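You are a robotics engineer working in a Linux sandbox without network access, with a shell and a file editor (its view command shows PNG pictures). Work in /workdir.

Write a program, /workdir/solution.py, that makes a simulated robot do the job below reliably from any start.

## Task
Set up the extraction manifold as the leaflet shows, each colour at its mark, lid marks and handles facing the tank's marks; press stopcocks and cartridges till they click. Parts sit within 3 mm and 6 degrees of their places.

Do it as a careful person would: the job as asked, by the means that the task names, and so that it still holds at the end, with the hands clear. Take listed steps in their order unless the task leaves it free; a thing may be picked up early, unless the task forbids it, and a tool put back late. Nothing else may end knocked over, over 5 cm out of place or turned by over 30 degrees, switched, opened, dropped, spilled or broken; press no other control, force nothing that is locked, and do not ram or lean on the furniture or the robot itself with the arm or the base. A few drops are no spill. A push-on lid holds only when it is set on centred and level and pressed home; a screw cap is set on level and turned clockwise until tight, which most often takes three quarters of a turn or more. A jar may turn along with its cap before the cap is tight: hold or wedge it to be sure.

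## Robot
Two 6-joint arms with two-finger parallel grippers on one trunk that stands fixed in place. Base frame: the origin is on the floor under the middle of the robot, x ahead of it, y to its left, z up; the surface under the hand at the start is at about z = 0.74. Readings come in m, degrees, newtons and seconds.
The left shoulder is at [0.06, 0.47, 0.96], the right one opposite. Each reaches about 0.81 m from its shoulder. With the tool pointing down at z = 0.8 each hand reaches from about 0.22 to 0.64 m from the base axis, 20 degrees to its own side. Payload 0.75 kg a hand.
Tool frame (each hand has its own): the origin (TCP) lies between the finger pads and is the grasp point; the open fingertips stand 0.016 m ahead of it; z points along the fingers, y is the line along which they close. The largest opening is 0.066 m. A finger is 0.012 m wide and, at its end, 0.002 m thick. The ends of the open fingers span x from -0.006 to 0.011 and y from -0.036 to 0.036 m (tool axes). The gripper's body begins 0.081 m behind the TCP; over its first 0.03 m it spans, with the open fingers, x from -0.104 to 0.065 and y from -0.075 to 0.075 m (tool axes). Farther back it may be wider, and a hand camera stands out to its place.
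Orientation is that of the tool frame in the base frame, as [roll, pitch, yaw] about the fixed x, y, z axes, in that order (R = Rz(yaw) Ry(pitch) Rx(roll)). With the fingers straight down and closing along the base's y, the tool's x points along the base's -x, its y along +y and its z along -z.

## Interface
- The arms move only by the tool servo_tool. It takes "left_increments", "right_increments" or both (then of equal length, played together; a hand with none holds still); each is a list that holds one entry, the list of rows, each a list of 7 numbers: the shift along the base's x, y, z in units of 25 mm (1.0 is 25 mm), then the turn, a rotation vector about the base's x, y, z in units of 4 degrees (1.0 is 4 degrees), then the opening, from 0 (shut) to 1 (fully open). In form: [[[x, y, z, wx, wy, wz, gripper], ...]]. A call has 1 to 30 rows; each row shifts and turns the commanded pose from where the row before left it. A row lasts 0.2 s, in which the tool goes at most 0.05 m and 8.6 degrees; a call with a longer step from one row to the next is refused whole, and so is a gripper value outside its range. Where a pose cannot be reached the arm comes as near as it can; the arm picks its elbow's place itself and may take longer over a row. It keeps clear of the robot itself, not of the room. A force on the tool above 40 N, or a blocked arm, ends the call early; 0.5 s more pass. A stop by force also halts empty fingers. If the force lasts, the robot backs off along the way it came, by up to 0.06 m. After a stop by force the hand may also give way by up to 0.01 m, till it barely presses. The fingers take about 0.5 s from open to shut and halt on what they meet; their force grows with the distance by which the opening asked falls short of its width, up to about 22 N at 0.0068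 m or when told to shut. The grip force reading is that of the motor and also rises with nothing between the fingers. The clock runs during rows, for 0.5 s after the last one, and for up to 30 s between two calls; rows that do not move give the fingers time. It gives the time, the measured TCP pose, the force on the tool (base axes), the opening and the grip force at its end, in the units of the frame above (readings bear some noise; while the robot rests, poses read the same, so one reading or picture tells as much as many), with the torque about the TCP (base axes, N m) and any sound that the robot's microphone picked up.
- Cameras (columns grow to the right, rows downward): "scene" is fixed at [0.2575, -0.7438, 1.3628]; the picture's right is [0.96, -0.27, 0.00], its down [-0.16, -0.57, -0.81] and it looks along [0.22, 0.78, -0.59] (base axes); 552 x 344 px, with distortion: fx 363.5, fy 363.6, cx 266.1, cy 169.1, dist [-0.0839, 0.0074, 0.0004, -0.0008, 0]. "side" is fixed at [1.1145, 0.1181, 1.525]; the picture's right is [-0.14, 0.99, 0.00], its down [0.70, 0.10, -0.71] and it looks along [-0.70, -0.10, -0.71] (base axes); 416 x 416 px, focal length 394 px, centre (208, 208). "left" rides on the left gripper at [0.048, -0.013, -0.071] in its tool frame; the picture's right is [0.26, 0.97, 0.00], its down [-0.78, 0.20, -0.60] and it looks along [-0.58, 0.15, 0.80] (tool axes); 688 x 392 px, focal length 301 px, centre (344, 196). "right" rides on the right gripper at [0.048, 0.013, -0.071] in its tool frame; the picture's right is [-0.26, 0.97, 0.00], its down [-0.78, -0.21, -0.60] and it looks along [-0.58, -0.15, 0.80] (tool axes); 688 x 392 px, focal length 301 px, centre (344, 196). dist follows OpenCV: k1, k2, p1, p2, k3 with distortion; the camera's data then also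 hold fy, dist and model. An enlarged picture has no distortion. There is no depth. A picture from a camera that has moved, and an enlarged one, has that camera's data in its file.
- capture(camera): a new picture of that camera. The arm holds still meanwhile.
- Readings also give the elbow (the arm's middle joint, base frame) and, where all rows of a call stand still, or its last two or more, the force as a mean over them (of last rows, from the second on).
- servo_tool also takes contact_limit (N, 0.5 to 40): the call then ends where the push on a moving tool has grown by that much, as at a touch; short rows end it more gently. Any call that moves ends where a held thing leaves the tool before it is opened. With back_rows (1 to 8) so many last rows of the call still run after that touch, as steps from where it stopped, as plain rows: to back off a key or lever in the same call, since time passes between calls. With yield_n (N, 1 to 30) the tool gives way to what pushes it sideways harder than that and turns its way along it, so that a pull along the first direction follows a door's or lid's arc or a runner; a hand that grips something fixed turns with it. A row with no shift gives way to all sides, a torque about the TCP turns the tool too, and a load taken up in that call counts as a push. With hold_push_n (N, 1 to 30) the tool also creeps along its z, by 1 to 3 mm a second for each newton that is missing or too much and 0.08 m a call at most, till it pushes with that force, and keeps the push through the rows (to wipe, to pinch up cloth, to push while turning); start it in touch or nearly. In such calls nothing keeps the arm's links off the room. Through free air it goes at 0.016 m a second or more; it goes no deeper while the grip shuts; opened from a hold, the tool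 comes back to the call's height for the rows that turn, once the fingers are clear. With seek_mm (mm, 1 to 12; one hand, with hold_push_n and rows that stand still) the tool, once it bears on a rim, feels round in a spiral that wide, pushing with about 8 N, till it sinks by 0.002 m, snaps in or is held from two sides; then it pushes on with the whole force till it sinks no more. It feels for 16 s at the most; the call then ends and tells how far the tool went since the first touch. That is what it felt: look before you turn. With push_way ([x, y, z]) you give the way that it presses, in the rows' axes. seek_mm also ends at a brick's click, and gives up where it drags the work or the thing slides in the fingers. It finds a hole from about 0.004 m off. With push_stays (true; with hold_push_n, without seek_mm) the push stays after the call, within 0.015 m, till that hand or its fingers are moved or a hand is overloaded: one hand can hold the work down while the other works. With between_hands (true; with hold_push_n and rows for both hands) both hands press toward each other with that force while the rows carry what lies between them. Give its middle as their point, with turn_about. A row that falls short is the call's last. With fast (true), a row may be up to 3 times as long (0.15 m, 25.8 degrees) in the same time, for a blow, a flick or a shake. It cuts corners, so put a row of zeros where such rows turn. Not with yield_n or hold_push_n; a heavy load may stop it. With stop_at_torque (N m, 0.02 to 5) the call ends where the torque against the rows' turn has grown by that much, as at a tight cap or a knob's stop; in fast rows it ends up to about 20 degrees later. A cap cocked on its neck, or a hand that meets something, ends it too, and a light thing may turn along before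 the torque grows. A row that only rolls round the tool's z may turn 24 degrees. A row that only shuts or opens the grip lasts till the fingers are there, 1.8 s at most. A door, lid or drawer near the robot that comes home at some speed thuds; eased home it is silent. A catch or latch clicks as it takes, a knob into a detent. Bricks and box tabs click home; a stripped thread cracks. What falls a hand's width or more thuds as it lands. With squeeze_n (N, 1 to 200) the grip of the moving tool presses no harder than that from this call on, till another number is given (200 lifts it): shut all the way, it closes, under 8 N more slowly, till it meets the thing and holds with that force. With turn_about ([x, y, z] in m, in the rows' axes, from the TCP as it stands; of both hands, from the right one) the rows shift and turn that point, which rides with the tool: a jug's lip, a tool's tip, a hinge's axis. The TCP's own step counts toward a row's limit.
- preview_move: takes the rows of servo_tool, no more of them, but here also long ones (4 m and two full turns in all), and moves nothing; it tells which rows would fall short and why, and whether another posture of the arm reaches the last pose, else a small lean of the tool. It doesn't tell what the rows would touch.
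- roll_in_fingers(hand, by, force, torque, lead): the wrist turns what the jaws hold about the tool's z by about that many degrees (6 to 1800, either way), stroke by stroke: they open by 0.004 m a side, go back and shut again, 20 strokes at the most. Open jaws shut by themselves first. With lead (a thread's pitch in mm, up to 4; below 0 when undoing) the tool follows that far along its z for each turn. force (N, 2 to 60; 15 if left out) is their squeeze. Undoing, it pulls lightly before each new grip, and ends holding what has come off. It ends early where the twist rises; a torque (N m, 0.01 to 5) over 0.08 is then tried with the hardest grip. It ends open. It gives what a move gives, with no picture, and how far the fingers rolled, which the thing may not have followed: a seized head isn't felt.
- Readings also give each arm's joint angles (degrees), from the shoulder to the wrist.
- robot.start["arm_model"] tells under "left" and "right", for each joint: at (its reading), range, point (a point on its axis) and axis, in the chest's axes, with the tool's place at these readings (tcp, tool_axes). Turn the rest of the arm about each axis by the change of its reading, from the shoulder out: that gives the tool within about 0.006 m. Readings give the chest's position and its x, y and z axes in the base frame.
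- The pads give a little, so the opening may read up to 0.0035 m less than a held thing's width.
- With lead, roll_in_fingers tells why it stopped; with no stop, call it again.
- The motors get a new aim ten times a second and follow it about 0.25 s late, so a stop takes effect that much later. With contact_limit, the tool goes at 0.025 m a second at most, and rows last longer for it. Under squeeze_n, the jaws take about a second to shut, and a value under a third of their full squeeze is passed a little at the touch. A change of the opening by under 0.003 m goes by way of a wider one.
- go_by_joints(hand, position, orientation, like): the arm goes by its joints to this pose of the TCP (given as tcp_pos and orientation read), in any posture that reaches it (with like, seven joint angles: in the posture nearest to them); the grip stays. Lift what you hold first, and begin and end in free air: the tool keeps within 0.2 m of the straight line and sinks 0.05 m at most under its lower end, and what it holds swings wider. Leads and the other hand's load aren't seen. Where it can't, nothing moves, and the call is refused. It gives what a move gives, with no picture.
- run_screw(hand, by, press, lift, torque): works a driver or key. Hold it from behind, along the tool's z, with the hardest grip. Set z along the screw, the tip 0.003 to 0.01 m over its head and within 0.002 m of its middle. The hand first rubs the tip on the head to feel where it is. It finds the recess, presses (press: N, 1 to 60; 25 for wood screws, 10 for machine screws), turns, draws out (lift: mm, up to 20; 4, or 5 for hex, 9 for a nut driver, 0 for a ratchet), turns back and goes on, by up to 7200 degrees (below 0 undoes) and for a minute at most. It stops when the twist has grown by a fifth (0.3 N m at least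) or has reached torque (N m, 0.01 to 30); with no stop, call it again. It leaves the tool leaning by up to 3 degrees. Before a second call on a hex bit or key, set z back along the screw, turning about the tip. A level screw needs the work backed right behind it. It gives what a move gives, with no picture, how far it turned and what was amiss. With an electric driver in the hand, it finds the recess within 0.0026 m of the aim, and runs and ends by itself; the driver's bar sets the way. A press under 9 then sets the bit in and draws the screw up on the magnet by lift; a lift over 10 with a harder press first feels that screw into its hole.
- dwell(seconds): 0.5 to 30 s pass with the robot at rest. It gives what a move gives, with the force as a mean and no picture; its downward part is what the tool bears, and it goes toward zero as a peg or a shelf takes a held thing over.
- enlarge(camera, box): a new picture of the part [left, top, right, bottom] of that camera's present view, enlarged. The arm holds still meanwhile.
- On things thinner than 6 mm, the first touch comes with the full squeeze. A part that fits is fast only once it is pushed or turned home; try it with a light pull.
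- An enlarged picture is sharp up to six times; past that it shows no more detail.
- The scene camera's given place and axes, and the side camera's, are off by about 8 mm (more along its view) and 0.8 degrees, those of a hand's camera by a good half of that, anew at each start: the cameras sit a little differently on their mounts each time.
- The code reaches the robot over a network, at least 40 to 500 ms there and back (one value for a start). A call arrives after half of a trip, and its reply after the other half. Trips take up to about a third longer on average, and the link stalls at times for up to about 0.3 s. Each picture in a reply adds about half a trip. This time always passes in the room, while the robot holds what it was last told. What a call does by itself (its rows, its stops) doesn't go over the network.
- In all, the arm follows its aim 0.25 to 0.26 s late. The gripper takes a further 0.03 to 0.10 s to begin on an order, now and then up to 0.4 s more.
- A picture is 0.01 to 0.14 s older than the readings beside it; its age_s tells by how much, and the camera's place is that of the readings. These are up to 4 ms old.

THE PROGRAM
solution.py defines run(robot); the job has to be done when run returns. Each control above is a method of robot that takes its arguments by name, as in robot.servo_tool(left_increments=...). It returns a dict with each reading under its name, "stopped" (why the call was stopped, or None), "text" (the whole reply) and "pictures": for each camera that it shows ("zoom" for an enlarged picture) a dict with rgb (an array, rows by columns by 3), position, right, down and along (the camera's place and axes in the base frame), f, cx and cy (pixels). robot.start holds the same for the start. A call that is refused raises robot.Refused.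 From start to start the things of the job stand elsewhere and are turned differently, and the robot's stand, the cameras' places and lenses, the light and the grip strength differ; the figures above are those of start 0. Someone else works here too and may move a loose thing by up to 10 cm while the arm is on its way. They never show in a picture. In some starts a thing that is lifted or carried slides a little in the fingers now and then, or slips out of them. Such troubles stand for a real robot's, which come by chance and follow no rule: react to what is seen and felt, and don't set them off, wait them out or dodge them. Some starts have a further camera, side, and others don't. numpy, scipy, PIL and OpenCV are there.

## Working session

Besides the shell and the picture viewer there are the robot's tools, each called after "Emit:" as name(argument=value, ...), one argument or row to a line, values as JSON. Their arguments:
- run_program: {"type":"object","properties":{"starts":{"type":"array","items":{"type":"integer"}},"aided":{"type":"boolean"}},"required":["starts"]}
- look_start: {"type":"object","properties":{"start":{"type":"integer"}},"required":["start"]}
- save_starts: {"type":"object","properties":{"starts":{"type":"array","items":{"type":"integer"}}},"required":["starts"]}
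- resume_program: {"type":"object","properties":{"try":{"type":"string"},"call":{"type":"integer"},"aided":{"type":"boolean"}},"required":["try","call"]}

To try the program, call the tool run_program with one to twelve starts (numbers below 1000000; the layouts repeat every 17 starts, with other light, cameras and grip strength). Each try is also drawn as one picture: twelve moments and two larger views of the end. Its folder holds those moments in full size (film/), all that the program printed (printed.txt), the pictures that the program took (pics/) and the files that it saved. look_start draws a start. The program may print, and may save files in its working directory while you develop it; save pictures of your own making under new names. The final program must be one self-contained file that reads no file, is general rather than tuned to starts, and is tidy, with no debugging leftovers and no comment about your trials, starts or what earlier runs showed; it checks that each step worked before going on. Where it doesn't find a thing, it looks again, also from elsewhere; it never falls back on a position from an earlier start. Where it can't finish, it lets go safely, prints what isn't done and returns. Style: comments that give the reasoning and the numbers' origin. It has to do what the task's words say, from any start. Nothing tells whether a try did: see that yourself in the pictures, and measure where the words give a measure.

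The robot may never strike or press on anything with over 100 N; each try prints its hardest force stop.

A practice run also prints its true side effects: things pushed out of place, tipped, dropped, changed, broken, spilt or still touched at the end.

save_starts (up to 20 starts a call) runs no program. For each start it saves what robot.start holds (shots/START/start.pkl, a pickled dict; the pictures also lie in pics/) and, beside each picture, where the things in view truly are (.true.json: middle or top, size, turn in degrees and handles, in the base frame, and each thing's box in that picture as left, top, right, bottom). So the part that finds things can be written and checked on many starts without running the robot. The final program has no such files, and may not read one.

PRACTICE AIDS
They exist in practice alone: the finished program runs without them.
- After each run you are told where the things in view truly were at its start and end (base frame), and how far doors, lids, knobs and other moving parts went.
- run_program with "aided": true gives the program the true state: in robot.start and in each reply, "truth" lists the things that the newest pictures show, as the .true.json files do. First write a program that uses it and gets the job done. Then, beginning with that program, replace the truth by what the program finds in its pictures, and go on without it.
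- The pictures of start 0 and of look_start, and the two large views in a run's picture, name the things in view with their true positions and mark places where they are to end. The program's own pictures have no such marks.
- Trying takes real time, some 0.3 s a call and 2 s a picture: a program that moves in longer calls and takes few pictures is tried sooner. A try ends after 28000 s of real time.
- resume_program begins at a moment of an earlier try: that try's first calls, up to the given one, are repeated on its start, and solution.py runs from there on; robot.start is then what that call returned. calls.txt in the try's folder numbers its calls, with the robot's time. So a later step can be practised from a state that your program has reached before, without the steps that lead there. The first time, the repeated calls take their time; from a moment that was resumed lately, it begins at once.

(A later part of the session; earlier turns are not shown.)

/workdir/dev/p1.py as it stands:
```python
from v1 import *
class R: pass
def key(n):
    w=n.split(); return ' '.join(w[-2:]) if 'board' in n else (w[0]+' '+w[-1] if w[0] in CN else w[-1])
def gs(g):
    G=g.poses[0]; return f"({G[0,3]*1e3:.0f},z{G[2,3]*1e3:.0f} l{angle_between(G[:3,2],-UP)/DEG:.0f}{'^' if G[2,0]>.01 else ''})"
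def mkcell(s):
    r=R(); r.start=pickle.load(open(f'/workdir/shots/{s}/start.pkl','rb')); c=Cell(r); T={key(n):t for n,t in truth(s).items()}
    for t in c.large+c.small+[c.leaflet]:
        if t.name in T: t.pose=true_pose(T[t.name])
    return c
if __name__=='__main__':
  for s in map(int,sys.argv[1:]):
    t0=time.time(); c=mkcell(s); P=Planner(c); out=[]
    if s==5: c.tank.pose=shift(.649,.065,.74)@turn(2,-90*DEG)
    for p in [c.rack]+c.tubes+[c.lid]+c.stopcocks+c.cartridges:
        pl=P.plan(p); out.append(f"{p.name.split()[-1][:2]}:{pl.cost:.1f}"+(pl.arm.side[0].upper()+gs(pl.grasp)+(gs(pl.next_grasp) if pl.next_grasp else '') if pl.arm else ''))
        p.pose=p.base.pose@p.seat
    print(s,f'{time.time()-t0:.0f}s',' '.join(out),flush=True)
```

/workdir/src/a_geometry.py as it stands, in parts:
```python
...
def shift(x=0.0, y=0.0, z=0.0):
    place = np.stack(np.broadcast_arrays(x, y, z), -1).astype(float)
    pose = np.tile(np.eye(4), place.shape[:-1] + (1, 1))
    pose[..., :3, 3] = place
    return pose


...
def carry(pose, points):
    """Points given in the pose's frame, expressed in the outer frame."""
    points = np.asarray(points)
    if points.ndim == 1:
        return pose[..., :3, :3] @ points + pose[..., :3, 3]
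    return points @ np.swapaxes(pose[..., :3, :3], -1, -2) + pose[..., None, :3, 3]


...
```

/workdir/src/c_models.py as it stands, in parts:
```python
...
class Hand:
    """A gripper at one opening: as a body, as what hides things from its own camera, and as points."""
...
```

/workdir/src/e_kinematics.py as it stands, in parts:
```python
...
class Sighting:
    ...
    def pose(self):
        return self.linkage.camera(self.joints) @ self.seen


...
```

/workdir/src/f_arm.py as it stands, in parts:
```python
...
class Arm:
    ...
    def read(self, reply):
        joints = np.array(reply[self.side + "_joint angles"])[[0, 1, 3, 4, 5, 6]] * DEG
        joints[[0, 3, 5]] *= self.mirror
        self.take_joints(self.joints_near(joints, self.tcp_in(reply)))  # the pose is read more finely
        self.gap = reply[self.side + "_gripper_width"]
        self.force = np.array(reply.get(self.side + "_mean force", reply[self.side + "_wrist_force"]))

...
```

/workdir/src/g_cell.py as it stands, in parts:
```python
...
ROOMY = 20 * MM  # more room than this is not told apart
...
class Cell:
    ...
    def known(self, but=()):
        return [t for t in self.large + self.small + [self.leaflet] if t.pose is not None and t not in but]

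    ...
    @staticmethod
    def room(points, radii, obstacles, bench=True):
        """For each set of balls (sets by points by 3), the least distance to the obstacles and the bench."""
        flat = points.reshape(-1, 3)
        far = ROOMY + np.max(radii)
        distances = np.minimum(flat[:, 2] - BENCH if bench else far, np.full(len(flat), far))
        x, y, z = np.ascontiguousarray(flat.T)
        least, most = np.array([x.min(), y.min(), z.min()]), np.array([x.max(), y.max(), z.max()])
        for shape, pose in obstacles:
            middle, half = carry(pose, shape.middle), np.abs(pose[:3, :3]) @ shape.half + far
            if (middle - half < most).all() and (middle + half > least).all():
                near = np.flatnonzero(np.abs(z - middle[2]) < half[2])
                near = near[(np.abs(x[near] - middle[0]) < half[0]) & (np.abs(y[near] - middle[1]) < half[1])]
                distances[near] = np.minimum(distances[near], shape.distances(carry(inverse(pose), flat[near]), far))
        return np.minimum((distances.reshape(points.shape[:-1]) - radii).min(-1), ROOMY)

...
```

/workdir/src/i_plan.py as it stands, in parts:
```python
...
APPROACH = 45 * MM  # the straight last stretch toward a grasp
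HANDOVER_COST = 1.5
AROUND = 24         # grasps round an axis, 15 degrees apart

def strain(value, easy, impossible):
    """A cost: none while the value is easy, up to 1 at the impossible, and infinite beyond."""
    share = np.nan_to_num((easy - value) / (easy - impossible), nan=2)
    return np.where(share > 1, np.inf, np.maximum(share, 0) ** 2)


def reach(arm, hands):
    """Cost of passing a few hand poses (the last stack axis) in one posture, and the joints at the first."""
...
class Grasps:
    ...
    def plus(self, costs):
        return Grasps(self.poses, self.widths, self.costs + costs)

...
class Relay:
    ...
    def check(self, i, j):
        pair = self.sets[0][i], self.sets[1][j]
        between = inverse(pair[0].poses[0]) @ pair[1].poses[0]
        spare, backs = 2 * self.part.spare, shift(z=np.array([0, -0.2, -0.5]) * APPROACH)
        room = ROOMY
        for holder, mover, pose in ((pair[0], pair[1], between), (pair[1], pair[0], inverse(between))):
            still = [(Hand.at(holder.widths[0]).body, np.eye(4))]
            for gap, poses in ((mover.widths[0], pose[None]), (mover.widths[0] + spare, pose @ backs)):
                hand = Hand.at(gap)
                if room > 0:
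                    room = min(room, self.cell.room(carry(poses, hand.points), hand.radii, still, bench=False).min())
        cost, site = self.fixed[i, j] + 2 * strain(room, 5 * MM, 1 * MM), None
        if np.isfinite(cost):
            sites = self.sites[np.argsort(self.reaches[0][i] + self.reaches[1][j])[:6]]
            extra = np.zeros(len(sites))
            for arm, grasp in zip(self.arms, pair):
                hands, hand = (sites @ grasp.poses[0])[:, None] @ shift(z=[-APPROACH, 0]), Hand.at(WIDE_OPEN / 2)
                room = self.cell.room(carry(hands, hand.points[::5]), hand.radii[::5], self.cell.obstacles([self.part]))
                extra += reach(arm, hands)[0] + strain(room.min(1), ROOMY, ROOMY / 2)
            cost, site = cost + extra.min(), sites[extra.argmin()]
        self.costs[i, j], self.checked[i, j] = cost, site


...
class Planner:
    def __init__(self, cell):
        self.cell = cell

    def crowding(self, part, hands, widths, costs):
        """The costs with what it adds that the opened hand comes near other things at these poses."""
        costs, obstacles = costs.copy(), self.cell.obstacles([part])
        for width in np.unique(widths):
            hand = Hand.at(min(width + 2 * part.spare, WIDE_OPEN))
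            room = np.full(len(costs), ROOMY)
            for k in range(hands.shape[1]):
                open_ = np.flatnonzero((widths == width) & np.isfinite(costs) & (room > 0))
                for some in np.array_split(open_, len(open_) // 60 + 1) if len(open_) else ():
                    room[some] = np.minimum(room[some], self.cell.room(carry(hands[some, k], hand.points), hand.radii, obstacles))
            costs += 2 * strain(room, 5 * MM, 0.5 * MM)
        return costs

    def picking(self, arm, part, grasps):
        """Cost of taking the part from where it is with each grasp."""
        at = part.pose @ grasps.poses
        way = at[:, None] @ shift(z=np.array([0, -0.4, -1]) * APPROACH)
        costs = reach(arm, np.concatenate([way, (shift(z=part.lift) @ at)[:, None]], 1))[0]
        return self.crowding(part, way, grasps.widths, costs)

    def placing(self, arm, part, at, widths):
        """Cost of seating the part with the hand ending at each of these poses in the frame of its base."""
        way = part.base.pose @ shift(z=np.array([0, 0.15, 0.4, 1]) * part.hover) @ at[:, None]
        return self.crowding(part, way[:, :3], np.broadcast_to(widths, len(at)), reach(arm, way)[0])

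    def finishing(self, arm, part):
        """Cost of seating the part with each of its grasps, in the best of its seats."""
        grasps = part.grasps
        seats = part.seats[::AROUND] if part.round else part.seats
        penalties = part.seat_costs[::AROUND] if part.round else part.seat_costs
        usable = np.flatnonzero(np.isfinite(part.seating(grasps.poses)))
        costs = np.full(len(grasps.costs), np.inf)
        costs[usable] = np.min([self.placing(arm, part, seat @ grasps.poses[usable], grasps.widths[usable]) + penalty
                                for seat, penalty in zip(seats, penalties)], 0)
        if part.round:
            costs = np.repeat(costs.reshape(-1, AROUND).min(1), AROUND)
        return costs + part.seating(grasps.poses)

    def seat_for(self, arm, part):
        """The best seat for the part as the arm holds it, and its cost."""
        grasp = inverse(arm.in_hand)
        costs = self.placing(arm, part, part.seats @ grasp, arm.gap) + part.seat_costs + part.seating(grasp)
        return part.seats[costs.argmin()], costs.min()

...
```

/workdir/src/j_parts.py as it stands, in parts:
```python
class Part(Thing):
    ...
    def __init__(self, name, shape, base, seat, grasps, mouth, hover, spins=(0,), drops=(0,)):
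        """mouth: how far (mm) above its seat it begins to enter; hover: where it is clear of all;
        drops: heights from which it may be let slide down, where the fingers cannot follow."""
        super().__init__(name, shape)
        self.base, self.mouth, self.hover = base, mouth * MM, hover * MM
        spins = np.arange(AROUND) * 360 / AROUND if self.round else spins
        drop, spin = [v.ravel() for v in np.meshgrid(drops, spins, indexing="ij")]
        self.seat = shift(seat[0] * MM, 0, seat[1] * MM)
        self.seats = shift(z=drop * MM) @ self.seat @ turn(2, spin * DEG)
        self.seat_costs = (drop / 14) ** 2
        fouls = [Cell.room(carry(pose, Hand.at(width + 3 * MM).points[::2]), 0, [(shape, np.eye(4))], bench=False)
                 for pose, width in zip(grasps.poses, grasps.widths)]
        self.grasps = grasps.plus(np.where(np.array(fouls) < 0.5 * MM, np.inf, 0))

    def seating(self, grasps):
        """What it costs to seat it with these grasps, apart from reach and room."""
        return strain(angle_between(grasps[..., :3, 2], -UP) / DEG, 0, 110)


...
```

```bash
cd /workdir/dev; cat > p3.py <<'E'
from p1 import *
for s,n in ((0,'red stopcock'),(1,'yellow stopcock'),(2,'blue stopcock'),(3,'red cartridge'),(5,'yellow cartridge'),(11,'blue cartridge'),(0,'blue cartridge'),(3,'blue stopcock'),(7,'blue stopcock'),(9,'red stopcock'),(11,'green stopcock')):
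    c=mkcell(s); P=Planner(c); p=[t for t in c.small if t.name==n][0]; g=p.grasps
    near=[(t.name,round(1e3*float(Cell.room(carry(p.pose,p.shape.skin),0,[(t.shape,t.pose)],False)))) for t in c.known([p])]
    o=f'{s} {n} {p.middle} axis {p.pose[:3,2]} near {[x for x in near if x[1]<19]}'
    for a in c.arms:
        at=p.pose@g.poses; way=at[:,None]@shift(z=np.array([0,-.4,-1])*APPROACH)
        r=reach(a,np.concatenate([way,(shift(z=p.lift)@at)[:,None]],1))[0]+g.costs; cr=P.crowding(p,way,g.widths,g.costs)
        o+=f' {a.side} reach {np.isfinite(r).sum()} room {np.isfinite(cr).sum()}'
    print(o)
E
python3 p3.py
```

```text
0 red stopcock [ 0.7  -0.19  0.75] axis [ 0.06  0.83 -0.56] near [] left reach 0 room 57 right reach 1 room 57
1 yellow stopcock [ 0.61 -0.1   0.75] axis [ 0.48  0.68 -0.56] near [] left reach 0 room 13 right reach 31 room 13
2 blue stopcock [ 0.6  -0.04  0.75] axis [-0.3   0.77 -0.56] near [] left reach 0 room 20 right reach 6 room 20
3 red cartridge [ 0.69 -0.16  0.75] axis [-0.24  0.97  0.03] near [] left reach 0 room 24 right reach 19 room 24
5 yellow cartridge [ 0.63 -0.14  0.75] axis [ 0.68 -0.73  0.03] near [('cartridge board', 9)] left reach 0 room 16 right reach 74 room 16
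11 blue cartridge [ 0.64 -0.09  0.75] axis [-0.87  0.5   0.03] near [('tank', 16), ('cartridge board', 14)] left reach 0 room 13 right reach 33 room 13
0 blue cartridge [ 0.62 -0.13  0.75] axis [-0.02  1.    0.03] near [] left reach 0 room 37 right reach 78 room 37
3 blue stopcock [ 0.63 -0.39  0.75] axis [0.67 0.74 0.  ] near [('cartridge board', 7)] left reach 0 room 59 right reach 85 room 59
7 blue stopcock [ 0.52 -0.03  0.75] axis [ 0.61 -0.57 -0.56] near [] left reach 20 room 29 right reach 39 room 29
9 red stopcock [ 0.52 -0.14  0.75] axis [-0.94 -0.34  0.  ] near [('cartridge board', 2)] left reach 0 room 7 right reach 192 room 7
11 green stopcock [0.47 0.14 0.75] axis [ 0.16 -0.81 -0.56] near [] left reach 90 room 38 right reach 0 room 38
```

```bash
cd /workdir; cat dev/base0.py | head -80; tail -5 runs/007_start2/calls.txt | cut -c1-600; python3 - <<'E'
import pickle
L=pickle.load(open('/workdir/runs/006_start0/log.pkl','rb'))
for e in L[-400:]:
    if e['kind']!='pic' and e.get('stopped'): print({k:v for k,v in e.items() if k in('kind','stopped')})
print(L[5].keys()); 
print([ (k,v) for k,v in L[5].items() if k!='rows'])
E
cat runs/006_start0/printed.txt | head -60 | cut -c1-200
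```

```text
import numpy as np, pickle, time, os
from scipy.spatial.transform import Rotation as Rot
D=np.pi/180
def Rx(a): c,s=np.cos(a),np.sin(a); return np.array([[1,0,0],[0,c,-s],[0,s,c]])
def Ry(a): c,s=np.cos(a),np.sin(a); return np.array([[c,0,s],[0,1,0],[-s,0,c]])
def Rz(a): c,s=np.cos(a),np.sin(a); return np.array([[c,-s,0],[s,c,0],[0,0,1]])
def pose(R,p): T=np.eye(4);T[:3,:3]=R;T[:3,3]=p;return T
L1,L2,L3,BEND=.30594,.3,.19974,np.arctan2(.06,.3)
SH={'left':np.array([.06,.47,.96]),'right':np.array([.06,-.47,.96])}
def fk(h,q):
    A=Rz(q[0]); F=A@Ry(q[1]+q[2]); R=F@Rz(q[3])@Ry(q[4])@Rz(q[5])
    return pose(R,SH[h]+L1*(A@Ry(q[1]+BEND))[:,2]+L2*F[:,2]+L3*R[:,2])
def ik(h,T,near=None):
    w=T[:3,3]-L3*T[:3,2]-SH[h]; d=np.linalg.norm(w)
    if d>L1+L2: return None
    a=np.arctan2(w[1],w[0]); t=np.arccos(w[2]/d)
    u=t-np.arccos((L1*L1+d*d-L2*L2)/(2*L1*d)); f=t+np.arccos((L2*L2+d*d-L1*L1)/(2*L2*d))
    M=(Rz(a)@Ry(f)).T@T[:3,:3]; S=[]
    for s in (1,-1):
        S.append(np.array([a,u-BEND,f-u+BEND,np.arctan2(s*M[1,2],s*M[0,2]),s*np.arccos(np.clip(M[2,2],-1,1)),np.arctan2(s*M[2,1],-s*M[2,0])]))
    return S[0] if near is None else min(S,key=lambda q:abs(q-near).sum())
def tool(az,tilt,roll=0):
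    "tool leaning by tilt from straight down, pointing toward azimuth az; roll 0: camera underneath"
    return Rz(az*D)@Ry((180-tilt)*D)@Rz(roll*D)
def rd(r,h): return pose(Rot.from_euler('xyz',r[h+'_orientation'],degrees=True).as_matrix(),r[h+'_tcp_pos'])
def rq(r,h):
    q=np.array(r[h+'_joint angles'])[[0,1,3,4,5,6]]*D
    return q*([-1,1,1,-1,1,-1] if h=='left' else 1)
class B:
    def __init__(s,robot):
        s.r=robot; s.last=robot.start; s.cmd={h:pose(Ry(np.pi),rd(s.last,h)[:3,3]) for h in SH}; s.g={h:1.0 for h in SH}; s.log=[]; s.n=0
    def note(s,kind,r,**k):
        s.n+=1
        e={a:b for a,b in r.items() if a!='pictures'}; e.update(k,kind=kind,n=s.n,cmd={h:s.cmd[h].copy() for h in SH},wall=time.time())
        if kind=='pic': e['state']={a:b for a,b in s.last.items() if a!='pictures'}
        s.log.append(e)
    def save(s): pickle.dump(s.log,open('log.pkl','wb'))
    def path(s,h,Ts,g=None,**kw):
        if g is not None: s.g[h]=g
        for i in range(0,len(Ts),30):
            rows=[]
            for T in Ts[i:i+30]:
                C=s.cmd[h]; rows.append([*((T[:3,3]-C[:3,3])/.025).tolist(),*(Rot.from_matrix(T[:3,:3]@C[:3,:3].T).as_rotvec()/D/4).tolist(),s.g[h]]); s.cmd[h]=T
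            r=s.r.servo_tool(**{h+'_increments':[rows]},**kw); s.last=r; s.note('move',r,hand=h,rows=len(rows))
            if r['stopped']: print('STOP',r['stopped']); break
        return r
    def line(s,h,T,step=.03,rstep=7,hold=0,**kw):
        C=s.cmd[h]; v=Rot.from_matrix(T[:3,:3]@C[:3,:3].T).as_rotvec(); d=T[:3,3]-C[:3,3]
        n=max(1,int(np.ceil(max(np.linalg.norm(d)/step,np.linalg.norm(v)/D/rstep))))
        return s.path(h,[pose(Rot.from_rotvec(v*k/n).as_matrix()@C[:3,:3],C[:3,3]+d*k/n) for k in range(1,n+1)]+[T]*hold,**kw)
    def shift(s,h,d,**kw):
        T=s.cmd[h].copy(); T[:3,3]+=d; return s.line(h,T,**kw)
    def jmove(s,h,q,hold=0,**kw):
        q0=ik(h,s.cmd[h],rq(s.last,h)); n=max(1,int(np.ceil(np.abs((q-q0)*[2,2,1.5,1,1,1]).sum()/D/8)))
        return s.path(h,[fk(h,q0+(q-q0)*k/n) for k in range(1,n+1)]+[fk(h,q)]*hold,**kw)
    def dwell(s,t=.5):
        r=s.r.dwell(seconds=t); s.last=r; s.note('dwell',r); return r
    def pic(s,c,box=None):
        r=s.r.capture(camera=c) if box is None else s.r.enlarge(camera=c,box=[float(v) for v in box])
        p=list(r['pictures'].values())[0]; s.note('pic',r,cam=c,box=box); return p
    def zoom(s,c,X,rad,p=None):
        p=p or s.r.start['pictures'][c]; u,z=proj(p,X); r=rad*p['f']/z; H,W=p['rgb'].shape[:2]
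        return s.pic(c,[max(0,u[0]-r),max(0,u[1]-r*H/W),min(W,u[0]+r),min(H,u[1]+r*H/W)])
def proj(p,X):
    d=np.array(X)-p['position']; z=d@p['along']
    return np.array([p['cx']+p['f']*(d@p['right'])/z,p['cy']+p['f']*(d@p['down'])/z]),z
85 192.3 s servo_tool
86 195.6 s servo_tool
87 198.8 s servo_tool
88 205.4 s servo_tool
89 207.5 s servo_tool
dict_keys(['stopped', 'text', 'time', 'left_tcp_pos', 'left_orientation', 'left_wrist_force', 'left_mean force', 'left_wrist_torque', 'left_gripper_width', 'left_grasp_force', 'left_joint angles', 'left_elbow', 'right_tcp_pos', 'right_orientation', 'right_wrist_force', 'right_mean force', 'right_wrist_torque', 'right_gripper_width', 'right_grasp_force', 'right_joint angles', 'right_elbow', "right joints allow a turn about the tool's z of", 'chest position', 'chest axes', 'truth', 'hand', 'rows', 'kind', 'n', 'cmd', 'wall'])
[('stopped', None), ('text', "time: 23.7\nleft_tcp_pos: [0.3518, 0.4975, 1.0518]\nleft_orientation: [-179.8, -1.0, 170.1]\nleft_wrist_force: [2.6, -0.1, 0.5]\nleft_mean force: [2.54, -0.45, 0.64]\nleft_wrist_torque: [-0.01, -0.04, 0.08]\nleft_gripper_width: 0.0661\nleft_grasp_force: 0.0\nleft_joint angles: [-5.3, -11.7, 0.0, 104.5, -0.1, 88.3, -15.3]\nleft_elbow: [0.0571, 0.4699, 1.2662]\nright_tcp_pos: [0.4478, -0.0481, 0.9619]\nright_orientation: [-91.3, 51.2, 13.9]\nright_wrist_force: [0.2, 0.4, 2.1]\nright_mean force: [0.3, 0.46, 2.17]\nright_wrist_torque: [-0.02, 0.05, 0.03]\nright_gripper_width: 0.0137\nright_grasp_force: 0.1\nright_joint angles: [27.5, 43.4, 0.0, 81.7, 96.7, 79.2, -164.5]\nright_elbow: [0.281, -0.3549, 1.1369]\nright joints allow a turn about the tool's z of: [340.0, -10.0]\nchest position: [-0.0001, -0.0002, 0.96]\nchest axes: [[1.0, 0.0, 0.0], [0.0, 1.0, 0.0], [0.0, 0.0, 1.0]]"), ('time',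 23.7), ('left_tcp_pos', [0.3518, 0.4975, 1.0518]), ('left_orientation', [-179.8, -1.0, 170.1]), ('left_wrist_force', [2.6, -0.1, 0.5]), ('left_mean force', [2.54, -0.45, 0.64]), ('left_wrist_torque', [-0.01, -0.04, 0.08]), ('left_gripper_width', 0.0661), ('left_grasp_force', 0.0), ('left_joint angles', [-5.3, -11.7, 0.0, 104.5, -0.1, 88.3, -15.3]), ('left_elbow', [0.0571, 0.4699, 1.2662]), ('right_tcp_pos', [0.4478, -0.0481, 0.9619]), ('right_orientation', [-91.3, 51.2, 13.9]), ('right_wrist_force', [0.2, 0.4, 2.1]), ('right_mean force', [0.3, 0.46, 2.17]), ('right_wrist_torque', [-0.02, 0.05, 0.03]), ('right_gripper_width', 0.0137), ('right_grasp_force', 0.1), ('right_joint angles', [27.5, 43.4, 0.0, 81.7, 96.7, 79.2, -164.5]), ('right_elbow', [0.281, -0.3549, 1.1369]), ("right joints allow a turn about the tool's z of", [340.0, -10.0]), ('chest position', [-0.0001, -0.0002, 0.96]), ('chest axes', [[1.0, 0.0, 0.0], [0.0, 1.0, 0.0], [0.0, 0.0, 1.0]]), ('truth', [{'name': 'glass manifold tank', 'centre': [0.476, 0.067, 0.795], 'size': [0.288, 0.11, 0.11], 'yaw': 8.0, 'tilt': 0, 'foot_top_z': [0.74, 0.85]}, {'name': 'white tube rack', 'centre': [0.509, 0.307, 0.793], 'size': [0.222, 0.046, 0.09], 'yaw': -89.0, 'tilt': 0, 'foot_top_z': [0.748, 0.838]}, {'name': 'manifold lid', 'centre': [0.607, 0.3, 0.768], 'size': [0.236, 0.06, 0.041], 'yaw': -90.0, 'tilt': 0, 'foot_top_z': [0.748, 0.789]}, {'name': 'red collection tube', 'centre': [0.45, 0.274, 0.789], 'size': [0.016, 0.016, 0.082], 'yaw': -90.0, 'tilt': 0, 'foot_top_z': [0.748, 0.83]}, {'name': 'yellow collection tube', 'centre': [0.45, 0.378, 0.789], 'size': [0.016, 0.016, 0.082], 'yaw': -90.0, 'tilt': 0, 'foot_top_z': [0.748, 0.83]}, {'name': 'green collection tube', 'centre': [0.45, 0.222, 0.789], 'size': [0.016, 0.016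, 0.082], 'yaw': -90.0, 'tilt': 0, 'foot_top_z': [0.748, 0.83]}, {'name': 'blue collection tube', 'centre': [0.45, 0.326, 0.789], 'size': [0.016, 0.016, 0.082], 'yaw': -90.0, 'tilt': 0, 'foot_top_z': [0.748, 0.83]}, {'name': 'red stopcock', 'centre': [0.699, -0.186, 0.75], 'size': [0.016, 0.02, 0.029], 'yaw': 176.0, 'tilt': 124, 'foot_top_z': [0.733, 0.767]}, {'name': 'red extraction cartridge', 'centre': [0.529, -0.051, 0.749], 'size': [0.02, 0.02, 0.073], 'yaw': -178.0, 'tilt': 88, 'foot_top_z': [0.738, 0.76]}, {'name': 'yellow stopcock', 'centre': [0.381, -0.149, 0.75], 'size': [0.016, 0.02, 0.029], 'yaw': -25.0, 'tilt': 124, 'foot_top_z': [0.733, 0.767]}, {'name': 'yellow extraction cartridge', 'centre': [0.485, -0.075, 0.749], 'size': [0.02, 0.02, 0.073], 'yaw': -47.0, 'tilt': 88, 'foot_top_z': [0.738, 0.76]}, {'name': 'green stopcock', 'centre': [0.692, -0.292, 0.75], 'size': [0.016, 0.02, 0.029], 'yaw': 136.0, 'tilt': 124, 'foot_top_z': [0.733, 0.767]}, {'name': 'green extraction cartridge', 'centre': [0.684, -0.257, 0.749], 'size': [0.02, 0.02, 0.073], 'yaw': -88.0, 'tilt': 88, 'foot_top_z': [0.738, 0.76]}, {'name': 'blue stopcock', 'centre': [0.43, -0.364, 0.75], 'size': [0.016, 0.02, 0.029], 'yaw': 57.0, 'tilt': 124, 'foot_top_z': [0.733, 0.767]}, {'name': 'blue extraction cartridge', 'centre': [0.62, -0.134, 0.749], 'size': [0.02, 0.02, 0.073], 'yaw': -179.0, 'tilt': 88, 'foot_top_z': [0.738, 0.76]}, {'name': 'manifold cartridge board', 'centre': [0.539, -0.346, 0.759], 'size': [0.22, 0.17, 0.038], 'yaw': -89.0, 'tilt': 0, 'foot_top_z': [0.74, 0.778]}]), ('hand', 'right'), ('kind', 'move'), ('n', 6), ('cmd', {'left': array([[-9.84807753e-01,  1.73648178e-01,  1.20934303e-16,
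         3.50000000e-01],
       [ 1.73648178e-01,  9.84807753e-01, -2.11518462e-17,
         5.00000000e-01],
       [-1.27189166e-16,  1.34635266e-18, -1.00000000e+00,
         1.05000000e+00],
       [ 0.00000000e+00,  0.00000000e+00,  0.00000000e+00,
         1.00000000e+00]]), 'right': array([[ 6.16635289e-01, -7.48074220e-01, -2.45246576e-01,
         4.50000000e-01],
       [ 1.55991561e-01, -1.89241951e-01,  9.69460735e-01,
        -5.00000000e-02],
       [-7.71639523e-01, -6.36060096e-01,  9.97221515e-17,
         9.60000000e-01],
       [ 0.00000000e+00,  0.00000000e+00,  0.00000000e+00,
         1.00000000e+00]])}), ('wall', 1797992292.2439601)]
-109.3028972137399 is not a number from 0 to 392
-44.463679588772905 is not a number from 0 to 392
```

```bash
cd /workdir; python3 - <<'E'
s=open('src/i_plan.py').read()
a=s.index("    def crowding("); b=s.index("    def seat_for(")
s=s[:a]+'''    def crowding(self, part, hands, widths, costs):
        """The costs with what it adds that the opened hand comes near other things at these poses."""
        obstacles, room = self.cell.obstacles([part]), np.where(np.isfinite(costs), ROOMY, 0)
        for width in np.unique(widths):
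            hand = Hand.at(part.opening(width))
            # A thin sample of the hand's points comes first, as it rules out most poses.
            for k, stride in [(0, 15), (0, 1)] + [(k, 3) for k in range(1, hands.shape[1])]:
                left = np.flatnonzero((widths == width) & (room > 0))
                for some in np.array_split(left, len(left) // (60 * stride) + 1) if len(left) else ():
                    points = carry(hands[some, k], hand.points[::stride])
                    room[some] = np.minimum(room[some], Cell.room(points, hand.radii[::stride], obstacles, most=EASY_ROOM))
        return costs + 2 * strain(room, EASY_ROOM, 0.5 * MM)

    def picking(self, arm, part, grasps):
        """Cost of taking the part from where it is with each grasp."""
        at = part.pose @ grasps.poses
        way = at[:, None] @ shift(z=np.array([0, -0.4, -1]) * APPROACH)
        costs = reach(arm, np.concatenate([way, (shift(z=part.lift) @ at)[:, None]], 1))[0]
        return self.crowding(part, way, grasps.widths, costs + np.where(np.isfinite(grasps.costs), 0, np.inf))

    def placing(self, arm, part, at, widths):
        """Cost of seating the part with the hand ending at each of these poses in the frame of its base."""
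        way = part.base.pose @ shift(z=np.array([0, 0.15, 0.4, 1]) * part.hover) @ at[:, None]
        return self.crowding(part, way[:, :3], np.broadcast_to(widths, len(at)), reach(arm, way)[0])

    def finishing(self, arm, part):
        """Cost of seating the part with each of its grasps, in the best of its seats."""
        base, costs = self.finishes.get((arm, part), (None, None))
        if base is None or np.abs(base - part.base.pose).max() > 0.012:
            grasps = part.grasps
            costs, seating = np.full(len(grasps.costs), np.inf), part.seating(grasps.poses)
            stride = AROUND if part.round else 1
            for seat, penalty in zip(part.seats[::stride], part.seat_costs[::stride]):
                tried = np.flatnonzero(np.isfinite(seating + grasps.costs) & (costs > penalty))
                if len(tried):
                    found = self.placing(arm, part, seat @ grasps.poses[tried], grasps.widths[tried])
                    costs[tried] = np.minimum(costs[tried], found + penalty)
                if part.round:
                    costs = np.repeat(costs.reshape(-1, AROUND).min(1), AROUND)
            self.finishes[arm, part] = base, costs = part.base.pose, costs + seating
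        return costs

'''+s[b:]
s=s.replace("""        self.cell = cell

    def crowding""","""        self.cell = cell
        self.finishes = {}

    def crowding""")
s=s.replace("HANDOVER_COST = 1.5\n","EASY_ROOM = 5 * MM  # about twice what the hand misses its aim by\nHANDOVER_COST = 1.5\n")
s=s.replace("strain(room, 5 * MM, 1 * MM)","strain(room, EASY_ROOM, 1 * MM)")
open('src/i_plan.py','w').write(s)
s=open('src/g_cell.py').read()
s=s.replace("def room(points, radii, obstacles, bench=True):","def room(points, radii, obstacles, bench=True, most=ROOMY):").replace("far = ROOMY + np.max(radii)","far = most + np.max(radii)").replace("- radii).min(-1), ROOMY)","- radii).min(-1), most)")
open('src/g_cell.py','w').write(s)
s=open('src/j_parts.py').read()
s=s.replace('''    def seating(self, grasps):''','''    def opening(self, width):
        return min(width + 2 * self.spare, WIDE_OPEN)

    def seating(self, grasps):''')
s=s.replace('''        fouls = [Cell.room(carry(pose, Hand.at(width + 3 * MM).points[::2]), 0, [(shape, np.eye(4))], bench=False)
                 for pose, width in zip(grasps.poses, grasps.widths)]
        self.grasps = grasps.plus(np.where(np.array(fouls) < 0.5 * MM, np.inf, 0))
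''','''        self.seated = False
        room = np.zeros(len(grasps.costs))
        for width in np.unique(grasps.widths):
            some = grasps.widths == width
            points = carry(grasps.poses[some], Hand.at(width + 3 * MM).points[::2])
            room[some] = Cell.room(points, 0, [(shape, np.eye(4))], bench=False, most=1 * MM)
        self.grasps = grasps.plus(np.where(room < 0.5 * MM, np.inf, 0))  # only the pads may touch it
''')
open('src/j_parts.py','w').write(s)
E
cd dev; export OMP_NUM_THREADS=1 OPENBLAS_NUM_THREADS=1; python3 p1.py 7 11; python3 -c "import threadpoolctl"
```

```text
Traceback (most recent call last):
  File "/workdir/dev/p1.py", line 14, in <module>
    t0=time.time(); c=mkcell(s); P=Planner(c); out=[]
                      ~~~~~~^^^
  File "/workdir/dev/p1.py", line 8, in mkcell
    r=R(); r.start=pickle.load(open(f'/workdir/shots/{s}/start.pkl','rb')); c=Cell(r); T={key(n):t for n,t in truth(s).items()}
                                                                              ~~~~^^^
  File "/workdir/src/g_cell.py", line 29, in __init__
    self.rack, self.lid = Rack(self.tank), Lid(self.tank)
                          ~~~~^^^^^^^^^^^
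  File "/workdir/src/j_parts.py", line 40, in __init__
    super().__init__("rack", rack_shape(), tank, (0, TANK_FLOOR), first + second, TANK_RIM - TANK_FLOOR,
    ~~~~~~~~~~~~~~~~^^^^^^^^^^^^^^^^^^^^^^^^^^^^^^^^^^^^^^^^^^^^^^^^^^^^^^^^^^^^^^^^^^^^^^^^^^^^^^^^^^^^
  File "/workdir/src/j_parts.py", line 24, in __init__
    room[some] = Cell.room(points, 0, [(shape, np.eye(4))], bench=False, most=1 * MM)
                 ~~~~~~~~~^^^^^^^^^^^^^^^^^^^^^^^^^^^^^^^^^^^^^^^^^^^^^^^^^^^^^^^^^^^
  File "/workdir/src/g_cell.py", line 69, in room
    return np.minimum((distances.reshape(points.shape[:-1]) - radii).min(-1), most)
           ~~~~~~~~~~^^^^^^^^^^^^^^^^^^^^^^^^^^^^^^^^^^^^^^^^^^^^^^^^^^^^^^^^^^^^^^
ValueError: operands could not be broadcast together with shapes (672,) (3,) 
Traceback (most recent call last):
  File "<string>", line 1, in <module>
    import threadpoolctl
ModuleNotFoundError: No module named 'threadpoolctl'
```

```bash
cd /workdir; sed -i 's/least, most = np.array(\[x.min/low, high = np.array([x.min/; s/(middle - half < most).all() and (middle + half > least).all()/(middle - half < high).all() and (middle + half > low).all()/' src/g_cell.py; cd dev; export OMP_NUM_THREADS=1 OPENBLAS_NUM_THREADS=1; python3 p1.py 7 11
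```

```text
7 7s ra:0.3L(-94,z78 l0) tu:0.2L(0,z71 l10) tu:1.1L(1,z71 l20) tu:1.8L(1,z72 l30) tu:2.5L(-2,z72 l40) li:0.6L(1,z26 l20) st:2.0R(1,z12 l105)(-0,z22 l15) st:2.2R(-1,z14 l135^)(2,z23 l30) st:2.0R(-0,z13 l120^)(2,z23 l30) st:4.1R(1,z12 l105)(3,z23 l45) ca:1.6R(-0,z21 l75) ca:0.8R(-0,z22 l90) ca:1.0R(-0,z22 l90^) ca:0.8R(-0,z21 l75)
11 7s ra:1.0L(-95,z79 l30) tu:0.8L(0,z71 l20) tu:1.5L(-1,z72 l30) tu:2.3L(2,z72 l40) tu:3.4L(3,z72 l40) li:1.1L(-20,z37 l30) st:2.4R(-0,z14 l150)(3,z23 l45^) st:2.0R(-0,z13 l120)(3,z23 l45^) st:5.1L(1,z12 l105^)(-3,z25 l75) st:3.1R(1,z14 l150^)(2,z23 l45) ca:2.2R(-0,z22 l90)(-2,z49 l45) ca:1.2L(-0,z50 l60^) ca:2.3R(-0,z52 l90^) ca:inf
```

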